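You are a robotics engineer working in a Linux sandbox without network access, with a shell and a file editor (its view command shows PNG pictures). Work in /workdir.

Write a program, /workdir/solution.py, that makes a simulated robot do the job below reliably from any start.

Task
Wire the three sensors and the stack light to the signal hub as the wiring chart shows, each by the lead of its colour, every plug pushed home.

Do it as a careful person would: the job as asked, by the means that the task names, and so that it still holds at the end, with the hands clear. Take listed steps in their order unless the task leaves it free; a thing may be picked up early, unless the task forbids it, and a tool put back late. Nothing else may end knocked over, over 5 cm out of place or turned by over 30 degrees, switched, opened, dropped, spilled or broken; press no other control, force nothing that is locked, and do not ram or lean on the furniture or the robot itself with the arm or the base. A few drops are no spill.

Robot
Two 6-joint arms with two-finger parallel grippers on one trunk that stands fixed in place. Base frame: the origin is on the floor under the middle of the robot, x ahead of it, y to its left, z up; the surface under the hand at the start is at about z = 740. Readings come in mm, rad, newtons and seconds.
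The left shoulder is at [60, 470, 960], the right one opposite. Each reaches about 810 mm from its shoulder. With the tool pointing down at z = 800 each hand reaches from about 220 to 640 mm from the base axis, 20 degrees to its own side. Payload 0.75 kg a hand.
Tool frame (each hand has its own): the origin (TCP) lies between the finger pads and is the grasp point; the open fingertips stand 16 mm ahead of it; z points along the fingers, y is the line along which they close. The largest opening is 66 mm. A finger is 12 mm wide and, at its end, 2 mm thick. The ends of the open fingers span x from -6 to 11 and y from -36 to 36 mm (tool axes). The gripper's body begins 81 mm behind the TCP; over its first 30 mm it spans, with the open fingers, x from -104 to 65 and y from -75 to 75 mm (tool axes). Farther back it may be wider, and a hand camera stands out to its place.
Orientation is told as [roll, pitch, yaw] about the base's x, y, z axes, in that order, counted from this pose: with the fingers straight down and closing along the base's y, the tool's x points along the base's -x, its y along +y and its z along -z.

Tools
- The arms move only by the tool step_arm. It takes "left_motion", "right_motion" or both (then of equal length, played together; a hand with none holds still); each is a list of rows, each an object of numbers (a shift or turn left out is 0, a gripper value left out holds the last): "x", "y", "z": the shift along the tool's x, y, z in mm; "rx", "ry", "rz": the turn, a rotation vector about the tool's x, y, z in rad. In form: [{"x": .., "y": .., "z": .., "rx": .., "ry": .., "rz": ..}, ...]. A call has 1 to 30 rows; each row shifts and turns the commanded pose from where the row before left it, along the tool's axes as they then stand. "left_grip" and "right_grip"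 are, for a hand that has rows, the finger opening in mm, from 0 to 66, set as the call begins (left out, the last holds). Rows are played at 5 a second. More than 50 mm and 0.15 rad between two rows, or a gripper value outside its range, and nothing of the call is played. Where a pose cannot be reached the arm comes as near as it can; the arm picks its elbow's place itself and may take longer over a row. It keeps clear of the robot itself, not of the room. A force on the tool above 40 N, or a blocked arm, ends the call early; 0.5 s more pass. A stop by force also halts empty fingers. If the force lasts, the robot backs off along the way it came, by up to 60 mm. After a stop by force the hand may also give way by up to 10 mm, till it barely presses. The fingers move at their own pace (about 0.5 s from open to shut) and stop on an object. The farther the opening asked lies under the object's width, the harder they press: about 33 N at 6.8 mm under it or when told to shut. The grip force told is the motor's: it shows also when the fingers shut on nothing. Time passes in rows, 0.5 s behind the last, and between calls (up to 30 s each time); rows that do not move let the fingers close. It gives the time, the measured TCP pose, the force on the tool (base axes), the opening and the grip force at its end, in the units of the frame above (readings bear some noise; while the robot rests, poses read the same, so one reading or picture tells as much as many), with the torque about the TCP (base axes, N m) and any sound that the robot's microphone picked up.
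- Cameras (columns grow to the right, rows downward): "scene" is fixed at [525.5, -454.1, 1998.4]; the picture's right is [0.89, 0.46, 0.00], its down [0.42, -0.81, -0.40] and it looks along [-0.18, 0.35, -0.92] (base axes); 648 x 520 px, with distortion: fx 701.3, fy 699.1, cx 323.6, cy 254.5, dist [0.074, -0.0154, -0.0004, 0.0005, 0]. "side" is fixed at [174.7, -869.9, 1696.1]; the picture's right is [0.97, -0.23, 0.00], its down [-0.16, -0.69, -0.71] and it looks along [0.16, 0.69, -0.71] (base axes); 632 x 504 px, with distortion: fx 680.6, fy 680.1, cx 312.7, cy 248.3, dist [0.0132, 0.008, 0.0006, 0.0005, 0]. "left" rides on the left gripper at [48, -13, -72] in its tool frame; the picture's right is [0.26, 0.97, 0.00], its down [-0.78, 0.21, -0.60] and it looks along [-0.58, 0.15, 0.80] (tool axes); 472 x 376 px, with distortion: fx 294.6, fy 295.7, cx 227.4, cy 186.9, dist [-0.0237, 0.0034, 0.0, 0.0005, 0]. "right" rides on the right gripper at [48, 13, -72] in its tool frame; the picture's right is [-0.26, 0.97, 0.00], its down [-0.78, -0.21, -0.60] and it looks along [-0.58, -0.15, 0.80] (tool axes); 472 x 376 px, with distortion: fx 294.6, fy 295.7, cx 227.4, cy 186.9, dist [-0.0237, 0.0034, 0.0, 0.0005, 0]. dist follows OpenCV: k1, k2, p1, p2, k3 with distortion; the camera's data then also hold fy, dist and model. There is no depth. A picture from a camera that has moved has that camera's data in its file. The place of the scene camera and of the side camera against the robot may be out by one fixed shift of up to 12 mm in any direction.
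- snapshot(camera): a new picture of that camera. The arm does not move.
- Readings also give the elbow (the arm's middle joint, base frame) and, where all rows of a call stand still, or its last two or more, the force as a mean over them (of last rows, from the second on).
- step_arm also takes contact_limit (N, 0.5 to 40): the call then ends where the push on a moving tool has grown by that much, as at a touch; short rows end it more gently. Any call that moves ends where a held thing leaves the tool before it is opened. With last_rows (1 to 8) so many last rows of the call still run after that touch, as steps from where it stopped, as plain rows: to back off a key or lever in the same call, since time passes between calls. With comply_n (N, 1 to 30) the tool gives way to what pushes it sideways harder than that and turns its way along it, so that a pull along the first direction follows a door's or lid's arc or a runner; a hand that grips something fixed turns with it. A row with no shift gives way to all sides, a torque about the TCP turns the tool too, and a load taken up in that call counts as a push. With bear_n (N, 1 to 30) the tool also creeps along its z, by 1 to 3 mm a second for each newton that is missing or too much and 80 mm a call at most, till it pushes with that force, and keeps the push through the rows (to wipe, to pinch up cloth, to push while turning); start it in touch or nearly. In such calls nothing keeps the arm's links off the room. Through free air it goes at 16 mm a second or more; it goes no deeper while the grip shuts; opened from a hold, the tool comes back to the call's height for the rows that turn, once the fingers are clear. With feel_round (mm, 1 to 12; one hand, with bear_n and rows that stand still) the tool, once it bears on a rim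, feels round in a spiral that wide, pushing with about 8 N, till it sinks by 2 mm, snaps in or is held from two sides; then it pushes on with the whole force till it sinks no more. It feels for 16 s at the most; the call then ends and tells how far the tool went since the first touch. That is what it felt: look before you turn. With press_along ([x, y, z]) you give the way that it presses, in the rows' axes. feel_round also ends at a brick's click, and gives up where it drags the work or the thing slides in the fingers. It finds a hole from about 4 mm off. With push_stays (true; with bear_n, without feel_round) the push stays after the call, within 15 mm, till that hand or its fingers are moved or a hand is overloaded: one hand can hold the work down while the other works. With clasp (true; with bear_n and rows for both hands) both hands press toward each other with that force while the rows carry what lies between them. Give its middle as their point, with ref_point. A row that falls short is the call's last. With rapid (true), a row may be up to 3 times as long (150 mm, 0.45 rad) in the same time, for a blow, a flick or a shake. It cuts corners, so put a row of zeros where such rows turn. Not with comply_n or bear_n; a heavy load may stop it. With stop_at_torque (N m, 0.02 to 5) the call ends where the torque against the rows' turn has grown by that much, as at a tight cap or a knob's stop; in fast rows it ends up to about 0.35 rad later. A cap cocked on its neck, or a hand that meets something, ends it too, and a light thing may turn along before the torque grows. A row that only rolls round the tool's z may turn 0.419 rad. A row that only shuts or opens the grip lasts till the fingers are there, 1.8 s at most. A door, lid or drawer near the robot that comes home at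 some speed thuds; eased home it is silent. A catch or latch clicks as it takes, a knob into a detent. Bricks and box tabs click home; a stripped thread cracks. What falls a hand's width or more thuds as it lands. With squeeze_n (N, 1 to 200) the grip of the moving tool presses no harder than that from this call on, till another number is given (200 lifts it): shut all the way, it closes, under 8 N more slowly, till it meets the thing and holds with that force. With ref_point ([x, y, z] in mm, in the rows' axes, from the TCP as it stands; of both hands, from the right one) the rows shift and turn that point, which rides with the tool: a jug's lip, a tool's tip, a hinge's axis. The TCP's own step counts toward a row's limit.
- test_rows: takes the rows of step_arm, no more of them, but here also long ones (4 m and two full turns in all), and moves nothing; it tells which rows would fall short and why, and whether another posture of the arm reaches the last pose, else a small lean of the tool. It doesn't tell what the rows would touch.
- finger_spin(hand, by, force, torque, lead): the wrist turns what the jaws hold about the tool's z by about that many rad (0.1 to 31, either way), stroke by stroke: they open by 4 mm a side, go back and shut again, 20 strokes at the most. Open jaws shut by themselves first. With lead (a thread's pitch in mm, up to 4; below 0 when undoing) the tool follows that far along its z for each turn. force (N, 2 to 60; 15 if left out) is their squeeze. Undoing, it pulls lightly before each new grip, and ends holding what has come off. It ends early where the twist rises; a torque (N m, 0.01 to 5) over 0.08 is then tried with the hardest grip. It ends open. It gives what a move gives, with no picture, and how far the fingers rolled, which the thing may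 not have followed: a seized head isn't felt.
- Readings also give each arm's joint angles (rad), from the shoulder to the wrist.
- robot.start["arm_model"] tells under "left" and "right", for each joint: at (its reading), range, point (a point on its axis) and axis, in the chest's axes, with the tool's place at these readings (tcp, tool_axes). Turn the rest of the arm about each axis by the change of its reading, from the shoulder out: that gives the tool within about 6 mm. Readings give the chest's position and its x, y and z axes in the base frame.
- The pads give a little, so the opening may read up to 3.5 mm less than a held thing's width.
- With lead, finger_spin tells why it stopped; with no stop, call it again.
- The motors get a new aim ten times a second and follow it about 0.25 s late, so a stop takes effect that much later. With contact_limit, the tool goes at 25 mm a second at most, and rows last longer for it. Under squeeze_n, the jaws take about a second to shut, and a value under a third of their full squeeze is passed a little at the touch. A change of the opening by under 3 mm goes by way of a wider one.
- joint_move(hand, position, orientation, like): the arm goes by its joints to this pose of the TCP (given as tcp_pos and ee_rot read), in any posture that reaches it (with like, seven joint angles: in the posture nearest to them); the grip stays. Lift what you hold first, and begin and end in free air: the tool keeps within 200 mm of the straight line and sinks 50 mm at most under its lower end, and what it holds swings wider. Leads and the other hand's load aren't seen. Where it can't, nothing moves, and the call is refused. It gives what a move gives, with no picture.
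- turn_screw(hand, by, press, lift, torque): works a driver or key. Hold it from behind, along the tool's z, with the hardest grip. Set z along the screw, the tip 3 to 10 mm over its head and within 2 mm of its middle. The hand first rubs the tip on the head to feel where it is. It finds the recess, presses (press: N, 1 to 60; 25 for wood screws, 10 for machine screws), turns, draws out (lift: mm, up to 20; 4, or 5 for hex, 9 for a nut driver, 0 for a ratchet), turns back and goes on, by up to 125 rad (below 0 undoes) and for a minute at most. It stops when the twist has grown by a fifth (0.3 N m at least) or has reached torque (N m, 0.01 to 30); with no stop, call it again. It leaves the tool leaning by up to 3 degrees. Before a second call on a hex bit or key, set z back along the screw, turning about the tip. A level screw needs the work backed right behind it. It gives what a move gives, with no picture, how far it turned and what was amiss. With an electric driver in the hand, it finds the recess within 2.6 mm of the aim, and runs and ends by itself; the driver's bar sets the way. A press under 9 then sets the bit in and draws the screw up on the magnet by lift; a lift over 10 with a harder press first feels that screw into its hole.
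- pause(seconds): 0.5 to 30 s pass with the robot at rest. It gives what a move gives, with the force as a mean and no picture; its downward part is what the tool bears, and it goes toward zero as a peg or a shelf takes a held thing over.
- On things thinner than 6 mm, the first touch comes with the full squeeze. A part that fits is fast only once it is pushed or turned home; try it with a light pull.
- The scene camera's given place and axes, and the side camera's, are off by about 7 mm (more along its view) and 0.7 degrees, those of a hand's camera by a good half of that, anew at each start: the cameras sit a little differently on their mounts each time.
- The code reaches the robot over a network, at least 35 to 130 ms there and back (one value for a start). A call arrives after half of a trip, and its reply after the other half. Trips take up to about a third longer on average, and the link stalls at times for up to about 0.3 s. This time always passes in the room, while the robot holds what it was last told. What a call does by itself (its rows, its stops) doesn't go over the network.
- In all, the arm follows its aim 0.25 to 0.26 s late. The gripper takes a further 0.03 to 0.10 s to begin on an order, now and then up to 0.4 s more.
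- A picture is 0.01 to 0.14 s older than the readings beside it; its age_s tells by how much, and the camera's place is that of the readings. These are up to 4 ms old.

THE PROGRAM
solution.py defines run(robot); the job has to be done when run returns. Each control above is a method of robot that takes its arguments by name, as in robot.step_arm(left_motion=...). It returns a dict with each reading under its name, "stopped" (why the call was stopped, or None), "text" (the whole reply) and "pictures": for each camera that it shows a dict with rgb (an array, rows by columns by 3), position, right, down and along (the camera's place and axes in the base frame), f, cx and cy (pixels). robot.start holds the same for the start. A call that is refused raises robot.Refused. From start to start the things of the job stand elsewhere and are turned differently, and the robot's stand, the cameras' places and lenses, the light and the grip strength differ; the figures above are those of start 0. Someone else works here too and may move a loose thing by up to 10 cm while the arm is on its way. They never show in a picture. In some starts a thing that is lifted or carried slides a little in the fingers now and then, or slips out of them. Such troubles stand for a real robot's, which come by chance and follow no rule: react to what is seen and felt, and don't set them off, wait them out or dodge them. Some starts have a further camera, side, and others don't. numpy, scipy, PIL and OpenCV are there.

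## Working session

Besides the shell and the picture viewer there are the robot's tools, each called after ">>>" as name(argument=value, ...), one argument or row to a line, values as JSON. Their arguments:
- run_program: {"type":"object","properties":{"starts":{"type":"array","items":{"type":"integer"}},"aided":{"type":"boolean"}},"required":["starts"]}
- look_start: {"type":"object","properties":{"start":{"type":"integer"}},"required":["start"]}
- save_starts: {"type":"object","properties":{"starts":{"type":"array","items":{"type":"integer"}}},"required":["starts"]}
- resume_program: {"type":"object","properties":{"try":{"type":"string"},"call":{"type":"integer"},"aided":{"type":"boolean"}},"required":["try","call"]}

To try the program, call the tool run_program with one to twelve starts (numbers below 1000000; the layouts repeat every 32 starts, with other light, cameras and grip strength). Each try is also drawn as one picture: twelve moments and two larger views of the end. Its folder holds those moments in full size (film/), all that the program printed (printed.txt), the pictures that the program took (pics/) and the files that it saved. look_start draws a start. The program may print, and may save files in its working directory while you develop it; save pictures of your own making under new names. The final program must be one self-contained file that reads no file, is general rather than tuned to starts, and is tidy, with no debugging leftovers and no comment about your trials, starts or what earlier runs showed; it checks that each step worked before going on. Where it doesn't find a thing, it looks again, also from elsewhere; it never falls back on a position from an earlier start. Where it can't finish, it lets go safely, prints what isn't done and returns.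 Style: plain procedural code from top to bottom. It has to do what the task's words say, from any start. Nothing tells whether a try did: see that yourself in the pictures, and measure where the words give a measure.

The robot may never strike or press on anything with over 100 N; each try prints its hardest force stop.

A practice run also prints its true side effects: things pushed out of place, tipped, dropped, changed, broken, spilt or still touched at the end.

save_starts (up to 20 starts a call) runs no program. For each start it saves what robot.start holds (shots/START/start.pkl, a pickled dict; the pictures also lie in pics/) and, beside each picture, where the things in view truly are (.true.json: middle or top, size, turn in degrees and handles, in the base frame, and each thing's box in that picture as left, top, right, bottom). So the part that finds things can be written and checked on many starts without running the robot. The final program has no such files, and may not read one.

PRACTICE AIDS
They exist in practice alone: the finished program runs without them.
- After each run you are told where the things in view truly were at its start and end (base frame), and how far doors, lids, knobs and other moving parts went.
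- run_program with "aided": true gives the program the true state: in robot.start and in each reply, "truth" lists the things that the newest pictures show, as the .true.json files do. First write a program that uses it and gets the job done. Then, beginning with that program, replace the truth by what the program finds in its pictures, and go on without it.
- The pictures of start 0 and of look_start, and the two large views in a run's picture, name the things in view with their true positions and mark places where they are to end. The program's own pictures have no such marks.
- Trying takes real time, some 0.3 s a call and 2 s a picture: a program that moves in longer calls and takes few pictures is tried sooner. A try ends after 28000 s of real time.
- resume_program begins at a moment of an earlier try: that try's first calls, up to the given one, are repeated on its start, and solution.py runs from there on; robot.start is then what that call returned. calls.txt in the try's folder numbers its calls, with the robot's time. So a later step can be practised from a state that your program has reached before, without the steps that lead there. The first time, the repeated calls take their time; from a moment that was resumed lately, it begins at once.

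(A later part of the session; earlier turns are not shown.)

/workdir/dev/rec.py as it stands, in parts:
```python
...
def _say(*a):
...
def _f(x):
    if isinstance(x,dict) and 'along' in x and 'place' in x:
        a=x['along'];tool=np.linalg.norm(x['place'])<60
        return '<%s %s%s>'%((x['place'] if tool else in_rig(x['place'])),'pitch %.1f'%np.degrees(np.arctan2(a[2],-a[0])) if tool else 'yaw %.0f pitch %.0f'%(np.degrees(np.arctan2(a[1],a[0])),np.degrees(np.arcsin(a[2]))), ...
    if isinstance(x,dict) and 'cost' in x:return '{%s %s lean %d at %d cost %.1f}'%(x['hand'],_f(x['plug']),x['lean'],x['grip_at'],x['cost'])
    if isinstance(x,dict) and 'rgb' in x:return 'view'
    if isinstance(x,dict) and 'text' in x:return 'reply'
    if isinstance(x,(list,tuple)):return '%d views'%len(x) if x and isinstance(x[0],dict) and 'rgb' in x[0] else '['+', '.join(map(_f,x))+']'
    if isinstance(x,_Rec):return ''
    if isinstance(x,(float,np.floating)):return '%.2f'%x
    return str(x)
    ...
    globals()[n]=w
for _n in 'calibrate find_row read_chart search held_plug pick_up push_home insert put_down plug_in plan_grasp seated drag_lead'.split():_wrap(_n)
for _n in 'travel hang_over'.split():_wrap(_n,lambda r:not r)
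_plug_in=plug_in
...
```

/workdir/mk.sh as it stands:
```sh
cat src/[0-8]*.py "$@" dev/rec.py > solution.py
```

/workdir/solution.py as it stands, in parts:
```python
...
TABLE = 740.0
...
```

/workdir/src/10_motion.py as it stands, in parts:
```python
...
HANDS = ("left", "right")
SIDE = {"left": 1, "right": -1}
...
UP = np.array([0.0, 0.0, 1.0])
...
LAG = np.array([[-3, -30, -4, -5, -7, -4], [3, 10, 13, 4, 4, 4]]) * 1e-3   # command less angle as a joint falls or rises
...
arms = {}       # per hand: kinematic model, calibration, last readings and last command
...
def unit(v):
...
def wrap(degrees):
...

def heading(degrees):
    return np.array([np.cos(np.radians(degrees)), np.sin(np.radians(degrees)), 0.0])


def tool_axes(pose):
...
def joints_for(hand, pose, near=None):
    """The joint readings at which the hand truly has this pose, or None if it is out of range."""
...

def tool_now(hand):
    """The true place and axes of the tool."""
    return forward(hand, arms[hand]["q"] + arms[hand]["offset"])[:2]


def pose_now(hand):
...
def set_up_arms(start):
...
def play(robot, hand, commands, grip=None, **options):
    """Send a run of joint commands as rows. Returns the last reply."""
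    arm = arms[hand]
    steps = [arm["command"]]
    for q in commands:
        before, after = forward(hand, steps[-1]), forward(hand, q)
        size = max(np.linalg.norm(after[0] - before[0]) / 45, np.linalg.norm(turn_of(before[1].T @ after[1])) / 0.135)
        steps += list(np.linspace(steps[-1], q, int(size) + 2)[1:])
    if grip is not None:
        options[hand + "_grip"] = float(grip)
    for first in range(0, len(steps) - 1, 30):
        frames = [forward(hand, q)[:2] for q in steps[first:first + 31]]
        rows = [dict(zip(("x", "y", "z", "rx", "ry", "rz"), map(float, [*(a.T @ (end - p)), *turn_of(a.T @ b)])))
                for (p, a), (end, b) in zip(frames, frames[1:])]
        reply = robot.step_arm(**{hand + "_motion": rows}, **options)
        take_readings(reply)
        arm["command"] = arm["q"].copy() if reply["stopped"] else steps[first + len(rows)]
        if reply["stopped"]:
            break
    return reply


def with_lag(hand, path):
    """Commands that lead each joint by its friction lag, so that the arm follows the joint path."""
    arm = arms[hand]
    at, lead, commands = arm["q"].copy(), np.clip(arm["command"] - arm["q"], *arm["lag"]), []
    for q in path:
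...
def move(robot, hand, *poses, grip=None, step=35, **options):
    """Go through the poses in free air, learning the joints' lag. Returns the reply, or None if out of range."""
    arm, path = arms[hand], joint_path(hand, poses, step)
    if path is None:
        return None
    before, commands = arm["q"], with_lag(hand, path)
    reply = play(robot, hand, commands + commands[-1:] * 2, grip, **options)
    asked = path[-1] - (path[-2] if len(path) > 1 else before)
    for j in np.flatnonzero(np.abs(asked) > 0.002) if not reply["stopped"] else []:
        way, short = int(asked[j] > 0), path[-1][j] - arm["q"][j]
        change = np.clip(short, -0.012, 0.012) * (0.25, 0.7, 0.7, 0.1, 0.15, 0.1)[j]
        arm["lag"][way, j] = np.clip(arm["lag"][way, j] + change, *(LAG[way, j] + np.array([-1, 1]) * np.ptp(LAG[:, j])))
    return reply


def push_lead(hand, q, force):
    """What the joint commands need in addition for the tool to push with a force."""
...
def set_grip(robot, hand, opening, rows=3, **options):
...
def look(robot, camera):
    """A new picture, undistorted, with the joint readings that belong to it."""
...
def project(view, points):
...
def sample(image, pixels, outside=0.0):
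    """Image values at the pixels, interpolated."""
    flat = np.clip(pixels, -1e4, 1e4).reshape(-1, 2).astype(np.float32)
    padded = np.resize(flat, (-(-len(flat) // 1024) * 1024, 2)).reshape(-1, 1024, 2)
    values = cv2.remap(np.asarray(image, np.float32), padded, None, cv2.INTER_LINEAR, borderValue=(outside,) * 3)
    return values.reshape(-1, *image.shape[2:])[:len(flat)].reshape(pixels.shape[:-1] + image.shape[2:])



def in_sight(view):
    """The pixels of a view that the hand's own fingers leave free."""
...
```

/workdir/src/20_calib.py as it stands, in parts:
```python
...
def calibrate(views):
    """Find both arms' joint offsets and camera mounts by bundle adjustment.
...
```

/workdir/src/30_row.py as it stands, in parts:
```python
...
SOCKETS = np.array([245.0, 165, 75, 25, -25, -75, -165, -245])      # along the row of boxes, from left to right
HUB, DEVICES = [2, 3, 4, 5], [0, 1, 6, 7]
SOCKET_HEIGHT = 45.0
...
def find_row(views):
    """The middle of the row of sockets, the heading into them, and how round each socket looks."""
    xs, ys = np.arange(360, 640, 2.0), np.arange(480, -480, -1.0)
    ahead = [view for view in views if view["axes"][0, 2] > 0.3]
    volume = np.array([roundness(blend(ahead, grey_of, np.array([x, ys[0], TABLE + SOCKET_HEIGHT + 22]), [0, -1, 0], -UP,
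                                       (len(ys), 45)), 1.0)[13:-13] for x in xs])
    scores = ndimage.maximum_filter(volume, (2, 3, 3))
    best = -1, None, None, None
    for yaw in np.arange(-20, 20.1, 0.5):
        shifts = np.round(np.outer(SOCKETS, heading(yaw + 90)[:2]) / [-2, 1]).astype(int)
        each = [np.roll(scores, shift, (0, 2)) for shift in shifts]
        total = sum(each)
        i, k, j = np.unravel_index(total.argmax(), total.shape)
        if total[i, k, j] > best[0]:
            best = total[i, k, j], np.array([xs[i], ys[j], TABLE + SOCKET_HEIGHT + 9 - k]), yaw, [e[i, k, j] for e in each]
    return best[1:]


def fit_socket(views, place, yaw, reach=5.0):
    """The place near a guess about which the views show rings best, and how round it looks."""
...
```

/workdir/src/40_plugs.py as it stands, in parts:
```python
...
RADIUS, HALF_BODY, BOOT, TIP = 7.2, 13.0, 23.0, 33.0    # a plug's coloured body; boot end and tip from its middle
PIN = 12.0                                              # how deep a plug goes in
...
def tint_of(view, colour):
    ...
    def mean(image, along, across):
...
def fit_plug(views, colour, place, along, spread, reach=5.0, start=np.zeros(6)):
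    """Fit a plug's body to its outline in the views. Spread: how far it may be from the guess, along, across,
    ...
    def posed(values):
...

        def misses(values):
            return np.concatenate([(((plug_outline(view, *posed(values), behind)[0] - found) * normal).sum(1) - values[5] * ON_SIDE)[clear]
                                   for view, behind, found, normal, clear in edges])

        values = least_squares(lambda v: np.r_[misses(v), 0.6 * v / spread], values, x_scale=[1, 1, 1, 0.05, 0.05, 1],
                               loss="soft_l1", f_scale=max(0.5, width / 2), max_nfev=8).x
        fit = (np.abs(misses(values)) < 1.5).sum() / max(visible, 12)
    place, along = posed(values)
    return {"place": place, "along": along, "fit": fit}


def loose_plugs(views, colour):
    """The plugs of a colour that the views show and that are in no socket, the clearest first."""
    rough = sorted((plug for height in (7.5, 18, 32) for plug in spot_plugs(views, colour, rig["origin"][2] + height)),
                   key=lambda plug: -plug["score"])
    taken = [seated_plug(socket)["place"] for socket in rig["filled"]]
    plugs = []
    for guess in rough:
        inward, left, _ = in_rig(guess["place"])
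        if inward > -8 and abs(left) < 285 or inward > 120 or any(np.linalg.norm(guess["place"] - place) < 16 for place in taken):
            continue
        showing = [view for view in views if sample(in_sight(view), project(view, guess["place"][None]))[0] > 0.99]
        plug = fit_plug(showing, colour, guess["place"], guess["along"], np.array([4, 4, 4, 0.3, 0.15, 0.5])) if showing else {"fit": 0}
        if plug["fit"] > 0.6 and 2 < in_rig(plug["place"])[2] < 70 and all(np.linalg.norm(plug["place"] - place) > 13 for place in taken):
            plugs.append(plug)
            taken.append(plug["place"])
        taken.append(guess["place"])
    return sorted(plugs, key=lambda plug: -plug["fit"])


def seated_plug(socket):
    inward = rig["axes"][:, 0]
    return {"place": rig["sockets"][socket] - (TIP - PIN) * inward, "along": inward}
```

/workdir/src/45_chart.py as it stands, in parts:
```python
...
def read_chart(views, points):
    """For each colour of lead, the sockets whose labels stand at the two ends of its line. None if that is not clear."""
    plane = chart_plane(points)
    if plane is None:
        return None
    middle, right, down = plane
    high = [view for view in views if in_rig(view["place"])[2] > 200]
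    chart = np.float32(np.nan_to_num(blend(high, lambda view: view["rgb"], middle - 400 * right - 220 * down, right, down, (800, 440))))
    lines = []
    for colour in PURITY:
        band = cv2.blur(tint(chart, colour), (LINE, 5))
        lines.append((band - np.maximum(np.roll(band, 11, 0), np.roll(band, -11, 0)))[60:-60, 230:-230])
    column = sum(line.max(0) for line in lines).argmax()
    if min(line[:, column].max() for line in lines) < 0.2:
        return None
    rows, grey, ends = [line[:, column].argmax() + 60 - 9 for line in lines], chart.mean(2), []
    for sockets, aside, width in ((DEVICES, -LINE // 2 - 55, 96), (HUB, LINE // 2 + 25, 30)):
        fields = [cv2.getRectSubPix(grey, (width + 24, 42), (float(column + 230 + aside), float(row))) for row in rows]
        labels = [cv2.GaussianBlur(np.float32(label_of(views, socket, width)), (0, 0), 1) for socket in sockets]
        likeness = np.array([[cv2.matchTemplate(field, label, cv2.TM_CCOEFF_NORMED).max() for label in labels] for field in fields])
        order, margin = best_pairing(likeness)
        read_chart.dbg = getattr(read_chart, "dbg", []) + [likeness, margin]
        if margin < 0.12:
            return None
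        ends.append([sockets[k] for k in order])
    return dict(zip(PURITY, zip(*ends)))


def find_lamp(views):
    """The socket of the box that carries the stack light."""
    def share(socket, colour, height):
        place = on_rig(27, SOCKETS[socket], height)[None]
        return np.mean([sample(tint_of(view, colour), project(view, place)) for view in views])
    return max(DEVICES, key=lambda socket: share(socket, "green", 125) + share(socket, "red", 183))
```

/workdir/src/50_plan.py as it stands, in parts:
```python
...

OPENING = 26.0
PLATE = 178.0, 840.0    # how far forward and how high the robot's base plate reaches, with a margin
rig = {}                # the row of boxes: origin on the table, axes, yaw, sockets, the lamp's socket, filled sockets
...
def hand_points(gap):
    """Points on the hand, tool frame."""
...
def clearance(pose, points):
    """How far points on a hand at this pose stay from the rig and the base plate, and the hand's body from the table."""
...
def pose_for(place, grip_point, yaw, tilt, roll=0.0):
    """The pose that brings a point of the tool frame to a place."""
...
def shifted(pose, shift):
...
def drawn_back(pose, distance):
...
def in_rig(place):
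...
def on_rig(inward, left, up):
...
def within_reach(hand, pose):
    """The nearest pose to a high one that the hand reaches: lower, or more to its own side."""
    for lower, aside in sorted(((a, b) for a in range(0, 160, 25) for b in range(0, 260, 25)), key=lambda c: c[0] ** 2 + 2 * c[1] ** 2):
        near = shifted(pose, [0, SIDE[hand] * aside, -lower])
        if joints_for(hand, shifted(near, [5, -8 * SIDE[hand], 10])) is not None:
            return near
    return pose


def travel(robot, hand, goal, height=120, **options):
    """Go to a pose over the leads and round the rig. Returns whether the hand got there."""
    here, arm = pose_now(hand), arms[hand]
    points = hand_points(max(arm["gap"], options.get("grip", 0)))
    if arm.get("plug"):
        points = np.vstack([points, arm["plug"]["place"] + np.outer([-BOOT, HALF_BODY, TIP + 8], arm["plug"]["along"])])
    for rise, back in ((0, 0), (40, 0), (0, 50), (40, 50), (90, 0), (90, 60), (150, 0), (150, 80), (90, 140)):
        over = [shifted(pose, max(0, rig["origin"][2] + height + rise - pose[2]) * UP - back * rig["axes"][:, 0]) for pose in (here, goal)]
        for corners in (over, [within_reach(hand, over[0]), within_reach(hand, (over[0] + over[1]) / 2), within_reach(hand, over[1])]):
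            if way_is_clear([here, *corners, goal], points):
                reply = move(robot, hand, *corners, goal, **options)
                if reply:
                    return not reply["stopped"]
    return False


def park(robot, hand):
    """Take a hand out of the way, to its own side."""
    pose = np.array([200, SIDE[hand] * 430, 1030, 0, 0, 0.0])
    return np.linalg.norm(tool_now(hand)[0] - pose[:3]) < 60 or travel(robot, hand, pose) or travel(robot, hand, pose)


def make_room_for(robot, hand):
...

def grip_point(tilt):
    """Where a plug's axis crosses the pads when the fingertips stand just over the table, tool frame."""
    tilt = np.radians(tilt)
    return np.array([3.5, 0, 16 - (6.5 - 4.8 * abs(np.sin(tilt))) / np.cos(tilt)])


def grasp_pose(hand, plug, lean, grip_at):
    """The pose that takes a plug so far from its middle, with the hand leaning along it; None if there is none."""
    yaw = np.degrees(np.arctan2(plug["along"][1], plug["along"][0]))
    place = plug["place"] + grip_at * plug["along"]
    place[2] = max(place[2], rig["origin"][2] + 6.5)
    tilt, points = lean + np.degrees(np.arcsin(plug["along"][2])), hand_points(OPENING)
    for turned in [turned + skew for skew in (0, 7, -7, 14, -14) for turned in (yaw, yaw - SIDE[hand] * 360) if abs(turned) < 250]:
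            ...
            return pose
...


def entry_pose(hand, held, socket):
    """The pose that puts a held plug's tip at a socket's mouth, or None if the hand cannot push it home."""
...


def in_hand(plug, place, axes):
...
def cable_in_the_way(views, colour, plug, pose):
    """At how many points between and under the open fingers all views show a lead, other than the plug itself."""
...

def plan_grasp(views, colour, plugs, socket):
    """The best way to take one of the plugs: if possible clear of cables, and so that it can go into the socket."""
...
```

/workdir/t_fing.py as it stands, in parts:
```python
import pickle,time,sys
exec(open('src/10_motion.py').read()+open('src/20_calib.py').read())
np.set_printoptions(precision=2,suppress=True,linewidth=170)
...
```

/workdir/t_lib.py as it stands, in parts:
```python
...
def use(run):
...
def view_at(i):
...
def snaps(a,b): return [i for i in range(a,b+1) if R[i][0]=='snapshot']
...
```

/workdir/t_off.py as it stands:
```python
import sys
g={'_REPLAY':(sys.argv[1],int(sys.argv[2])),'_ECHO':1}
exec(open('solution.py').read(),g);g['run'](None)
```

```bash
cd /workdir && cp -r src src_014 && python - <<'E'
import re
def sub(f,a,b):
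    s=open(f).read();assert a in s,(f,a);open(f,'w').write(s.replace(a,b,1))
# motion
sub('src/10_motion.py','''    asked = path[-1] - (path[-2] if len(path) > 1 else before)
    for j in np.flatnonzero(np.abs(asked) > 0.002) if not reply["stopped"] else []:
        way, short = int(asked[j] > 0), path[-1][j] - arm["q"][j]
        change = np.clip(short, -0.012, 0.012) * (0.25, 0.7, 0.7, 0.1, 0.15, 0.1)[j]
        arm["lag"][way, j] = np.clip(arm["lag"][way, j] + change, *(LAG[way, j] + np.array([-1, 1]) * np.ptp(LAG[:, j])))
    return reply
''','''    if reply["stopped"]:
        return False
    asked = path[-1] - [before, *path][max(0, len(path) - 4)]
    short = np.clip(path[-1] - arm["q"], -0.012, 0.012) * (np.abs(asked) > 0.0015)
    middle = np.clip(arm["lag"].mean(0) + 0.45 * short, LAG[0] - 0.02, LAG[1] + 0.02)
    width = np.clip(np.ptp(arm["lag"], axis=0) + 0.3 * short * np.sign(asked), *np.outer([0.4, 2], np.ptp(LAG, axis=0)))
    arm["lag"] = middle + np.outer([-0.5, 0.5], width)
    return True
''')
sub('src/10_motion.py','''learning the joints' lag. Returns the reply, or None if out of range."""''','''learning the joints' lag.
    Returns True when there, False if stopped on the way, and None if the way is out of range."""''')
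sub('src/10_motion.py','''def heading(degrees):''','''def yaw_of(direction):
    return np.degrees(np.arctan2(direction[1], direction[0]))


def heading(degrees):''')
sub('src/10_motion.py','''def tool_now(hand):''','''def easy(hand, pose):
    """Whether the hand reaches a pose with room to spare in the elbow and the wrist."""
    q = joints_for(hand, pose)
    return q is not None and q[2] > 0.5 and q[4] > 0.26 and abs(q[5]) < 2.87


def tool_now(hand):''')
sub('src/10_motion.py','''image.shape[2:])



def in_sight''','''image.shape[2:])


def in_sight''')
open('src/10_motion.py','a').write('\n') if not open('src/10_motion.py').read().endswith('\n') else None
s=open('src/20_calib.py').read();open('src/20_calib.py','w').write('\n\n'+s.lstrip('\n'))
# chart
sub('src/45_chart.py','''        read_chart.dbg = getattr(read_chart, "dbg", []) + [likeness, margin]
''','')
s=open('src/45_chart.py').read();s=s[:s.index('def find_lamp')]+'''def find_lamp(views):
    """The socket of the box that carries the stack light, found by the light's red top."""
    tops = np.array([on_rig(27, SOCKETS[socket], 183) for socket in DEVICES])
    return DEVICES[sum(sample(tint_of(view, "red"), project(view, tops)) for view in views).argmax()]
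''';open('src/45_chart.py','w').write(s)
# plugs
sub('src/40_plugs.py','''    place, along = posed(values)
    return {"place": place,''','''    place, along = posed(values)
    place[2] = max(place[2], rig["origin"][2] + 6.5)
    return {"place": place,''')
sub('src/40_plugs.py','''        if inward > -8 and abs(left) < 285 or inward > 120 or any(np.linalg.norm(guess["place"] - place) < 16 for place in taken):
            continue
        showing = [view for view in views if sample(in_sight(view), project(view, guess["place"][None]))[0] > 0.99]
        plug = fit_plug(showing, colour, guess["place"], guess["along"], np.array([4, 4, 4, 0.3, 0.15, 0.5])) if showing else {"fit": 0}
        if plug["fit"] > 0.6 and 2 < in_rig(plug["place"])[2] < 70 and''','''        on_bench = -310 < inward < (-8 if abs(left) < 285 else 90) and abs(left) < 460
        if not on_bench or any(np.linalg.norm(guess["place"] - place) < 16 for place in taken):
            continue
        plug = fit_plug(showing(views, guess["place"]), colour, guess["place"], guess["along"], np.array([4, 4, 4, 0.3, 0.15, 0.5]))
        if plug["fit"] > 0.6 and in_rig(plug["place"])[2] < 70 and''')
sub('src/40_plugs.py','''            return np.concatenate([(((''','''            return np.concatenate([[]] + [(((''')
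sub('src/40_plugs.py','''def loose_plugs(''','''def showing(views, place):
    return [view for view in views if sample(in_sight(view), project(view, place[None]))[0] > 0.99]


def loose_plugs(''')
s=open('src/40_plugs.py').read();s=s[:s.index('def seated_plug')]+'''def seated_plug(socket):
    inward = rig["axes"][:, 0]
    return {"place": rig["sockets"][socket] - (TIP - PIN) * inward, "along": inward}


def stands_out(views, colour, socket):
    """How far a plug of this colour stands out of a socket beyond its seat; None if the views show none there."""
    home = seated_plug(socket)
    plug = max((fit_plug(showing(views, home["place"]), colour, home["place"] - out * home["along"], home["along"],
                         np.array([4, 1.5, 1.5, 0.03, 0.03, 1])) for out in (0, 5, 10)), key=lambda plug: plug["fit"])
    return (home["place"] - plug["place"]) @ home["along"] if plug["fit"] > 0.6 else None
''';open('src/40_plugs.py','w').write(s)
# plan
sub('src/50_plan.py','''        if joints_for(hand, shifted(near, [5, -8 * SIDE[hand], 10])) is not None:''','''        if joints_for(hand, shifted(near, [5, -8 * SIDE[hand], 10])) is not None:''')
sub('src/50_plan.py','''                reply = move(robot, hand, *corners, goal, **options)
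                if reply:
                    return not reply["stopped"]
''','''                there = move(robot, hand, *corners, goal, **options)
                if there is not None:
                    return there
''')
sub('src/50_plan.py','''    return np.linalg.norm(tool_now(hand)[0] - pose[:3]) < 60 or travel(robot, hand, pose) or travel(robot, hand, pose)
''','''    if np.linalg.norm(tool_now(hand)[0] - pose[:3]) < 60 or travel(robot, hand, pose):
        return True
    for _ in range(8):
        if in_rig(tool_now(hand)[0])[2] < 240:
            move(robot, hand, shifted(pose_now(hand), [0, 15 * SIDE[hand], 30]))
    return travel(robot, hand, pose) or in_rig(tool_now(hand)[0])[2] > 220 and not play(robot, hand, [joints_for(hand, pose)])["stopped"]
''')
s=open('src/50_plan.py').read()
a=s.index('def grasp_pose');b=s.index('def entry_pose')
s=s[:a]+'''def grasp_pose(hand, plug, lean, grip_at, skew):
    """The pose that takes a plug so far from its middle, with the hand leaning along it and turned askew by some
    degrees, and the room that it leaves. None if there is no such pose."""
    yaw = yaw_of(plug["along"]) + skew
    tilt, points = lean + np.degrees(np.arcsin(plug["along"][2])), hand_points(OPENING)
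    for turned in (yaw, yaw - SIDE[hand] * 360):
        pose = pose_for(plug["place"] + grip_at * plug["along"], grip_point(tilt), turned, tilt)
        way = pose, drawn_back(pose, 30), drawn_back(pose, 80)
        if abs(turned) < 250 and all(easy(hand, p) for p in way[::2]):
            room = min(clearance(p, points) for p in way)
            return (pose, room) if room > 2 else None
    return None


'''+s[b:]
a=s.index('def plan_grasp')
s=s[:a]+'''def plan_grasp(views, colour, plugs, socket, tried):
    """The best way to take one of the plugs: if possible clear of cables, so that it can go into the socket,
    and unlike the ways already tried."""
    ways = [(abs(lean - 15) / 4 + abs(grip_at + 3) / 2 + abs(skew) / 3 + 4 * rank + 6 * (hand != hand_for(socket)),
             hand, plug, lean, grip_at, skew)
            for rank, plug in enumerate(sorted(plugs, key=lambda plug: abs(in_rig(plug["place"])[1])))
            for hand, lean, grip_at, skew in product(HANDS, (15, 22, 8, 30, 0, -10, -20, -30), (-3, 3, -7), (0, 7, -7, 14, -14))]
    best = None
    for cost, hand, plug, *way in sorted(ways, key=lambda way: way[0]):
        if best and cost >= best["cost"]:
            break
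        found = grasp_pose(hand, plug, *way)
        if found:
            pose, room = found
            cost += max(0, 6 - room) * 1.5 + min(cable_in_the_way(views, colour, plug, pose) / 1.5, 60)
            cost += sum(12 / (1 + np.linalg.norm(pose - plan["pose"]) / 15) for plan in tried if plan["hand"] == hand)
            if not best or cost < best["cost"]:
                cost += 25 * (entry_pose(hand, in_hand(plug, pose[:3], tool_axes(pose)), socket) is None)
            if not best or cost < best["cost"]:
                best = {"hand": hand, "plug": plug, "pose": pose, "cost": cost}
    return best


def plan_unplugging(socket):
    """How to take hold of the plug in a socket, or None."""
    plug, along = seated_plug(socket), np.array([-np.cos(np.radians(15)), 0, np.sin(np.radians(15))])
    for hand in sorted(HANDS, key=lambda hand: hand != hand_for(socket)):
        mouth = entry_pose(hand, {"place": grip_point(15) + 3 * along, "along": along}, socket)
        if mouth is not None:
            return {"hand": hand, "plug": plug, "pose": shifted(mouth, PIN * plug["along"])}
    return None
'''
s=s.replace('''def grip_point(tilt):''','''def hand_for(socket):
    return "left" if SOCKETS[socket] > 0 else "right"


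def grip_point(tilt):''')
open('src/50_plan.py','w').write(s)
E
cat > src/55_survey.py <<'E'


# ---------------------------------------------------------------- the survey

HIGH_VIEWS = [[270, 0, 1020, 0, 0, 0], [270, 150, 1020, 0, 0, 0], [270, 300, 1020, 0, 0, 0], [300, 300, 940, -20, 15, 0],
              [300, 180, 940, 15, 25, 0], [300, 50, 940, -10, 30, 0], [310, -40, 920, 10, 5, 0], [310, 80, 890, 0, 20, 25],
              [310, 200, 890, 0, 10, -25], [310, 260, 890, -30, 30, 0], [310, 300, 990, -70, 10, 0],
              [330, 100, 990, -130, 0, 0], [330, 100, 990, 60, 0, 0]]       # for the left hand; mirrored for the right


def mirrored(hand, pose):
    return np.array(pose, float) * [1, SIDE[hand], 1, SIDE[hand], 1, SIDE[hand]]


def set_rig(sockets):
    left = unit(SOCKETS @ (sockets - sockets.mean(0)) * [1, 1, 0])
    inward = np.cross(left, UP)
    rig.update(sockets=sockets, origin=sockets.mean(0) - SOCKET_HEIGHT * UP, axes=np.array([inward, left, UP]).T, yaw=yaw_of(inward))


def look_from_above(robot, shift):
    """Views of the whole bench from both hands, their usual places shifted somewhat."""
    views = []
    move(robot, "left", mirrored("left", PARKED))
    for hand in ("right", "left"):
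        for pose in HIGH_VIEWS:
            if move(robot, hand, mirrored(hand, shifted(pose, shift))):
                views.append(look(robot, hand))
        move(robot, hand, mirrored(hand, PARKED))
    return views


def look_at_sockets(robot):
    """Close views of each socket, by the hand that will serve it."""
    views, inward = [], rig["axes"][:, 0]
    for hand, sockets in (("right", (4, 5, 6, 7)), ("left", (3, 2, 1, 0))):
        height = 110
        for k in sockets:
            for back, up, tilt in ((85, 60, 20), (75, 18, 42))[::1 if k % 2 else -1]:
                poses = [np.r_[rig["sockets"][k] - (back + more) * inward + up * UP, rig["yaw"], tilt, -SIDE[hand] * roll]
                         for more, roll in ((0, 0), (0, 15), (25, 25))]
                if any(travel(robot, hand, pose, height) for pose in poses):
                    views.append(look(robot, hand))
                    height = 0
        park(robot, hand)
    return views


def survey(robot, shift):
    """Calibrate the hands, find the sockets and read the chart. Returns the wiring, or None if something is unclear."""
    views = look_from_above(robot, shift)
    if min(calibrate(views)[0].values()) < 200:
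        return None
    middle, yaw, rounds = find_row(views)
    if np.median(rounds) < 0.5:
        return None
    set_rig(middle + np.outer(SOCKETS, heading(yaw + 90)))
    rig.update(lamp=find_lamp(views), filled={})
    views += look_at_sockets(robot)
    points = calibrate(views)[1]
    places, rounds = zip(*(fit_socket(views, place, yaw) for place in rig["sockets"]))
    if min(rounds) < 0.4:
        return None
    set_rig(np.array(places))
    return read_chart(views, points)
E
sed -i 's/^    pose = np.array(\[200, SIDE\[hand\] \* 430, 1030, 0, 0, 0.0\])/    pose = mirrored(hand, PARKED)/; s/^OPENING = 26.0/OPENING = 26.0          # of the fingers, on their way to a plug\nPARKED = [200, 430, 1030, 0, 0, 0]/' src/50_plan.py
cat > src/60_job.py <<'E'


# ---------------------------------------------------------------- handling one plug

NEAR = [(-230, 300), (-230, 180), (-230, 60), (-130, 60), (-130, 180), (-130, 300)]     # where the left hand looks from,
FAR = [(-130, 420), (-230, 420), (-310, 330), (-310, 130), (-230, -40), (-130, -40)]    # inward and left of the rig
RESTS = [110, 310, 200, 150, -150, -200, -310, -110]    # per socket, how far left a lead's free end is laid
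HANG, HANGS_BEHIND = 380, 70    # how high a lead is lifted to hang straight, and how far behind the hand it then hangs
AIMS = [(0, 0.4), (0, 0.4), (0, 1.6), (1.3, 0.4), (-1.3, 0.4), (0, -0.9), (0, 2.8), (0, 0.4)]      # left of a socket and over it
LAY = -130, -90, 230


def look_over(robot, hand, spots):
    """Views of the table from above some spots, given for the left hand."""
    views = []
    for inward, left in spots if make_room_for(robot, hand) else []:
        pose = within_reach(hand, np.r_[on_rig(inward, SIDE[hand] * left, 240), rig["yaw"], -8, 0])
        if travel(robot, hand, pose, grip=66) or park(robot, hand) and travel(robot, hand, pose, grip=66):
            views.append(look(robot, hand))
    return views


def search(robot, colour, count, first):
    """Look over the table until so many loose plugs of a colour are seen. Returns them, and the views."""
    views, plugs = [], []
    for hand, spots in product((first, HANDS[first == "left"]), (NEAR, FAR)):
        views += look_over(robot, hand, spots)
        plugs = loose_plugs(views, colour)[:count] if views else []
        if len(plugs) == count:
            break
    return plugs, views


def holds_plug(hand):
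    return 10 < arms[hand]["gap"] < 15.5


def held_plug(robot, hand, colour):
    """Look at the plug between the fingers and note how it sits. Returns it in the tool frame, or None if it is gone."""
    arm, view = arms[hand], look(robot, hand)
    place, axes = view["tool"]
    taken = place + axes @ arm["taken"]["place"], axes @ arm["taken"]["along"]
    plug = max((fit_plug([view], colour, *taken, np.array([4, 1, 0.5, 0.03, 0.4, 2]), 4, np.array([slid, 0, 0, 0, pitch, 0]))
                for slid, pitch in ((0, 0), (0, -0.3), (0, 0.3), (5, 0), (-5, 0))), key=lambda plug: plug["fit"])
    if plug["fit"] < 0.55 or not holds_plug(hand):
        return None
    held = in_hand(plug, place, axes)
    arm["plug"] = {"place": held["place"] * [1, 0.5, 1], "along": unit(held["along"] * [1, 0.3, 1])}
    return arm["plug"]


def close_on(robot, colour, plan):
    """Go down to a plug, following it with the camera, and shut the fingers. Returns whether they hold it."""
    hand, plug, pose, arm = plan["hand"], plan["plug"], plan["pose"], arms[plan["hand"]]
    planned = in_hand(plug, pose[:3], tool_axes(pose))["place"]
    if not make_room_for(robot, hand) or not travel(robot, hand, drawn_back(pose, 80), grip=OPENING):
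        return False
    for distance in (25, 0):
        seen = fit_plug([look(robot, hand)], colour, plug["place"], plug["along"], np.array([3, 3, 1.5, 0.2, 0.07, 1]))
        pose = pose_for(seen["place"], planned, pose[3] + wrap(yaw_of(seen["along"]) - yaw_of(plug["along"])), *pose[4:])
        plug = seen
        if plug["fit"] < 0.55 or clearance(pose, hand_points(OPENING)) < -1:
            return False
        if not move(robot, hand, drawn_back(pose, distance + 8), drawn_back(pose, distance), step=10):
            return False
    if np.linalg.norm(tool_now(hand)[0] - pose[:3]) > 1.5:
        move(robot, hand, pose)
    set_grip(robot, hand, 0, 5)
    held = in_hand(plug, *tool_now(hand))
    arm["plug"] = arm["taken"] = {"place": held["place"] * [1, 0, 1], "along": unit(held["along"] * [1, 0, 1])}
    if not holds_plug(hand):
        let_go(robot, hand)
    return arm["plug"] is not None


def let_go(robot, hand):
    set_grip(robot, hand, OPENING)
    arms[hand]["plug"] = None
    move(robot, hand, drawn_back(pose_now(hand), 35), step=15)


def pick_up(robot, colour, plan):
    """Take a loose plug. Returns whether the hand holds it."""
    hand = plan["hand"]
    if not close_on(robot, colour, plan):
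        return False
    pose = pose_now(hand)
    move(robot, hand, shifted(pose, 25 * UP))
    if held_plug(robot, hand, colour):
        return True
    move(robot, hand, shifted(pose, 3 * UP))
    let_go(robot, hand)
    return False


def put_down(robot, hand, socket):
    """Lay a held plug on the table, as nearly before a socket as the hand reaches, and open the fingers."""
    held = arms[hand]["plug"]
    tilt = np.degrees(np.arctan2(held["along"][2], -held["along"][0]))
    for aside in range(0, 500, 40):
        pose = pose_for(on_rig(-120, SOCKETS[socket] + SIDE[hand] * aside, 12), held["place"], rig["yaw"], np.clip(tilt, -10, 35))
        if arms[hand]["gap"] < 2 or easy(hand, pose) and travel(robot, hand, pose, step=18):
            break
    let_go(robot, hand)


def lay_out(robot, hand, socket):
    """Lift the held lead till it hangs, turn its plug toward the row, and set its free end down at the socket's rest."""
    spot, yaw = on_rig(LAY[0], RESTS[socket], 0), pose_now(hand)[3]
    yaws = np.linspace(yaw, rig["yaw"], int(abs(yaw - rig["yaw"]) / 40) + 2)[1:]
    poses = [within_reach(hand, np.r_[spot + HANGS_BEHIND * heading(yaw) + HANG * UP, yaw, 15, 0]) for yaw in yaws]
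    lowered = within_reach(hand, np.r_[on_rig(LAY[1], RESTS[socket], LAY[2]), rig["yaw"], 15, 0])
    return bool(travel(robot, hand, poses[0], step=20, contact_limit=20) and move(robot, hand, *poses[1:], lowered, step=20))


def along_socket(robot, hand, mouth, steps):
    """Drive the held plug along a socket's axis, by (depth, force) steps. Yields the depth reached and whether it clicked."""
    arm, inward = arms[hand], rig["axes"][:, 0]
    start, end = (joints_for(hand, shifted(mouth, depth * inward), arm["q"]) for depth in (0, PIN))
    for depth, force in steps if start is not None and end is not None else []:
        lead = arm["lag"][((end > start) == (force >= 0)).astype(int), range(6)]
        q = start + (end - start) * depth / PIN
        reply = play(robot, hand, [q + lead + push_lead(hand, q, force * inward)] * 2)
        yield (tool_now(hand)[0] - mouth[:3]) @ inward, "snap" in str(reply.get("heard"))
        if reply["stopped"]:
            return


def relax(robot, hand):
    play(robot, hand, [arms[hand]["q"] + arms[hand]["lag"].mean(0)] * 2)


def push_home(robot, hand, mouth):
    """From just before a socket, push the held plug in until it clicks. Returns whether it did."""
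    steps, clicked = [(2.5, 0), (6.5, 1), (11, 3), (PIN, 9), (PIN, 14), (PIN, 18), (PIN, 22), (PIN, 26), (PIN, 28)], False
    for (depth, click), least in zip(along_socket(robot, hand, mouth, steps), [-9, 2.2] + [4] * 7):
        if clicked or depth < least:
            break
        clicked = click
    relax(robot, hand)
    return clicked or False


def insert(robot, hand, colour, socket):
    """Bring the held plug to a socket, push it home and let go. Returns whether it is in."""
    inward, left, _ = rig["axes"].T
    mouth = entry_pose(hand, arms[hand]["plug"], socket)
    if mouth is None or not travel(robot, hand, shifted(mouth, -36 * inward), step=18):
        return False
    for aside, up in AIMS:
        for distance in (22, 15, 8, 3):
            if distance in (22, 8):
                held = held_plug(robot, hand, colour)
                mouth = held and entry_pose(hand, held, socket)
                if mouth is None or held["along"] @ arms[hand]["taken"]["along"] < np.cos(np.radians(20)):
                    return False
                mouth = shifted(mouth, aside * left + up * UP)
            if not move(robot, hand, shifted(mouth, -distance * inward), step=2.5):
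                return False
        if push_home(robot, hand, mouth):
            let_go(robot, hand)
            rig["filled"][socket] = colour
            return True
        if not pull_out(robot, hand, mouth):
            let_go(robot, hand)
            rig["filled"][socket] = colour
            return False
    return False


def pull_out(robot, hand, mouth):
    """Draw the held plug straight back from a socket. Returns whether it came."""
    steps = [(-2, -force) for force in (1, 6, 11, 16)]
    depth = (tool_now(hand)[0] - mouth[:3]) @ rig["axes"][:, 0]
    if depth > 3 and not any(depth < 1 for depth, _ in along_socket(robot, hand, mouth, [(depth / 2, -1)] + steps)):
        relax(robot, hand)
        return False
    move(robot, hand, *(shifted(mouth, -distance * rig["axes"][:, 0]) for distance in (10, 30)), step=10)
    return True


def replug(robot, socket, lay_anew):
    """Take a plug out of its socket and push it home again, if asked with its lead laid out anew."""
    colour = rig["filled"].pop(socket)
    plan = plan_unplugging(socket)
    if plan and close_on(robot, colour, plan):
        hand = plan["hand"]
        if pull_out(robot, hand, shifted(pose_now(hand), -PIN * rig["axes"][:, 0])):
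            if lay_anew:
                lay_out(robot, hand, socket)
            if not (holds_plug(hand) and insert(robot, hand, colour, socket)) and arms[hand]["plug"]:
                put_down(robot, hand, socket)
            return
        let_go(robot, hand)
    rig["filled"][socket] = colour


def plug_in(robot, colour, socket):
    """Put one of a lead's loose plugs into a socket. Returns whether that worked."""
    tried = []
    for attempt in range(6):
        seated = [k for k, other in rig["filled"].items() if other == colour]
        plugs, views = search(robot, colour, 2 - len(seated), hand_for(socket))
        plan = plan_grasp(views, colour, plugs, socket, tried)
        if seated and (not plan or plan["cost"] > 45 and attempt < 4):
            replug(robot, seated[0], lay_anew=True)
        elif plan:
            tried.append(plan)
            hand = plan["hand"]
            if pick_up(robot, colour, plan):
                if not seated:
                    lay_out(robot, hand, socket)
                if not (holds_plug(hand) and insert(robot, hand, colour, socket)) and arms[hand]["plug"]:
                    put_down(robot, hand, socket)
        if socket in rig["filled"] or not plan and not seated and attempt:
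            break
    return socket in rig["filled"]


# ---------------------------------------------------------------- the job

def check_seats(robot):
    """Look at all the plugs that were put in, and forget those that are gone. Returns the sockets whose plugs stand out."""
    proud = []
    for hand in HANDS:
        sockets, views = [k for k in rig["filled"] if hand_for(k) == hand], []
        for spots in (NEAR, FAR):
            if sockets:
                views += look_over(robot, hand, spots)
                out = {k: stands_out(views, rig["filled"][k], k) for k in sockets}
                proud += [k for k in sockets if out[k] is not None and out[k] > 1.7]
                sockets = [k for k in sockets if out[k] is None]
        for k in sockets:
            del rig["filled"][k]
    return proud


def wire(robot, wiring):
    """Plug the devices in, the inner ones first, and then the hub, the top leads first. Returns what is still to do."""
    colours = sorted(wiring, key=lambda colour: abs(SOCKETS[wiring[colour][0]]))
    steps = [(colour, wiring[colour][0]) for colour in colours] + [(colour, wiring[colour][1]) for colour in colours[::-1]]
    for last_round in (False, False, False, True):
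        for colour, socket in steps:
            if socket not in rig["filled"] and not last_round:
                plug_in(robot, colour, socket)
        proud = check_seats(robot)
        undone = [(colour, socket) for colour, socket in steps if socket in proud or socket not in rig["filled"]]
        if not undone or last_round:
            return undone
        for socket in proud:
            replug(robot, socket, lay_anew=False)


def run(robot):
    set_up_arms(robot.start)
    for shift in ([0, 0, 0], [-25, 40, 30], [10, -30, 60]):
        wiring = survey(robot, shift)
        if wiring:
            break
    else:
        print("Nothing is wired: the sockets or the wiring chart could not be made out.")
        return
    undone = wire(robot, wiring)
    for hand in HANDS:
        park(robot, hand)
    for colour, socket in undone:
        print(f"Not done: the {colour} lead is not home in socket {socket + 1} from the left.")
    if not undone:
        print("All four leads are wired as the chart shows, and all eight plugs are home.")
E
python - <<'E'
s=open('/workdir/dev/rec.py').read()
s=s.replace("""return '{%s %s lean %d at %d cost %.1f}'%(x['hand'],_f(x['plug']),x['lean'],x['grip_at'],x['cost'])""","""return '{%s %s yaw %d tilt %d cost %.1f}'%(x['hand'],_f(x['plug']),x['pose'][3],x['pose'][4],x['cost'])
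    if isinstance(x,dict) and 'pose' in x:return '{%s %s}'%(x['hand'],x['pose'])
    if isinstance(x,np.ndarray) and x.size>20:return str(x.shape)""")
s=s.replace("plan_grasp seated drag_lead'","plan_grasp stands_out replug pull_out survey'").replace("'travel hang_over'","'travel lay_out close_on'")
open('/workdir/dev/rec.py','w').write(s)
E
cat > t4.py <<'E'
from t_lib import *
for s in (0,4,5):
    R=use(f'014_start{s}');S=snaps(90,len(R)-1)
    V=[view_at(i) for i in snaps(0,89)];print(s,[round(float(fit_socket(V,p,rig['yaw'])[1]),2) for p in rig['sockets']], np.array([in_rig(p) for p in rig['sockets']])[:,0])
    V=[v for v in map(view_at,S[len(S)*2//3:]) if in_rig(v['tool'][0])[2]>200 and v['gap']>60]
    for k,c in sorted(rig['filled'].items()):
        W=[v for v in V if v['camera']==hand_for(k)][-6:];o=stands_out(W,c,k);print(k,c,len(showing(W,seated_plug(k)['place'])),None if o is None else round(o,2),end=' | ')
    print()
E
python t4.py
```

```text
0 [0.84, 0.87, 0.62, 0.62, 0.65, 0.64, 0.88, 0.89] [-0.15  0.01 -0.08  0.54 -0.02 -0.33  0.06 -0.04]
0 yellow 5 0.14 | 1 green 4 -0.14 | 2 green 3 None | 3 yellow 2 -0.79 | 4 blue 2 -0.66 | 5 red 2 None | 6 red 4 -0.04 | 7 blue 5 0.38 | 
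4 [0.84, 0.86, 0.59, 0.59, 0.57, 0.58, 0.85, 0.85] [-0.23  0.03  0.07  0.07  0.43 -0.15 -0.12 -0.11]
0 yellow 5 -0.56 | 1 green 4 0.15 | 2 green 3 None | 3 yellow 2 -0.17 | 4 blue 2 -0.73 | 5 red 3 None | 6 red 4 -0.52 | 7 blue 5 -0.29 | 
5 [0.82, 0.84, 0.6, 0.58, 0.61, 0.6, 0.86, 0.87] [ 0.37  0.27 -0.26 -0.37 -0.41 -0.18  0.12  0.45]
0 yellow 5 0.52 | 1 green 4 0.92 | 2 green 3 None | 3 yellow 2 -1.06 | 4 blue 3 -1.81 | 7 blue 2 3.05 | 
```

```bash
cd /workdir && python - <<'E'
def sub(f,a,b):
    s=open(f).read();assert a in s,(f,a);open(f,'w').write(s.replace(a,b,1))
sub('src/60_job.py','return clicked or False','return clicked')
sub('src/30_row.py','[13:-13] for x in xs])','[13:-13] for x in xs], np.float32)')
sub('src/30_row.py','''        each = [np.roll(scores, shift, (0, 2)) for shift in shifts]
        total = sum(each)
''','''        total = sum(np.roll(scores, shift, (0, 2)) for shift in shifts)
''')
sub('src/30_row.py','''            best = total[i, k, j], np.array([xs[i], ys[j], TABLE + SOCKET_HEIGHT + 9 - k]), yaw, [e[i, k, j] for e in each]''','''            best = total[i, k, j], np.array([xs[i], ys[j], TABLE + SOCKET_HEIGHT + 9 - k]), yaw''')
sub('src/30_row.py','best = -1, None, None, None','best = -1, None, None')
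sub('src/30_row.py','    return best[1:]','    return best[1], best[2], best[0] / len(SOCKETS)')
sub('src/30_row.py','and how round each socket looks','and how round they look')
sub('src/55_survey.py','''    middle, yaw, rounds = find_row(views)
    if np.median(rounds) < 0.5:''','''    middle, yaw, likeness = find_row(views)
    if likeness < 0.5:''')
sub('src/55_survey.py','''    places, rounds = zip(''','''    places, likeness = zip(''')
sub('src/55_survey.py','min(rounds) < 0.4','min(likeness) < 0.4')
E
cat > dev/e11.py <<'E'

def _truth(robot,tag):
    r=robot.snapshot(camera='scene');tr=r.get('truth',[]);tr=tr.get('things',tr) if isinstance(tr,dict) else tr
    _say('TRUE',tag,*['%s(%d,%d,%d h%d)'%(t['name'][0],*in_rig(np.array(t['centre'])),t['yaw']) for t in tr if t['name']==_col[0]+' plug' and t['centre'][2]<800])
_col=[''];_lay=lay_out;_pi=plug_in
def lay_out(robot,hand,socket):
    global LAY
    LAY=[(-130,-90,230),(-140,-140,220),(-160,-100,250)][(socket+int(robot.start['left_tcp_pos'][0]))%3]
    r=_lay(robot,hand,socket);_truth(robot,'laid %d %s'%(socket,LAY));return r
def plug_in(robot,colour,socket):
    _col[0]=colour;r=_pi(robot,colour,socket)
    return r
_wire=wire
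def wire(robot,wiring):
    r=_wire(robot,wiring)
    if not r:
        k=int(robot.start['left_tcp_pos'][0])%8
        replug(robot,k,False);check_seats(robot)
    return r
E
sh mk.sh dev/e11.py; python t_off.py runs/014_start1/rec.pkl 56 2>&1 | tail -5
```

```text
[55] calibrate 26 views -> [{'left': 793, 'right': 1673}, (531, 3)]
[55] find_row 26 views -> [[ 502. -102.  788.], 0.00, 0.82]
```

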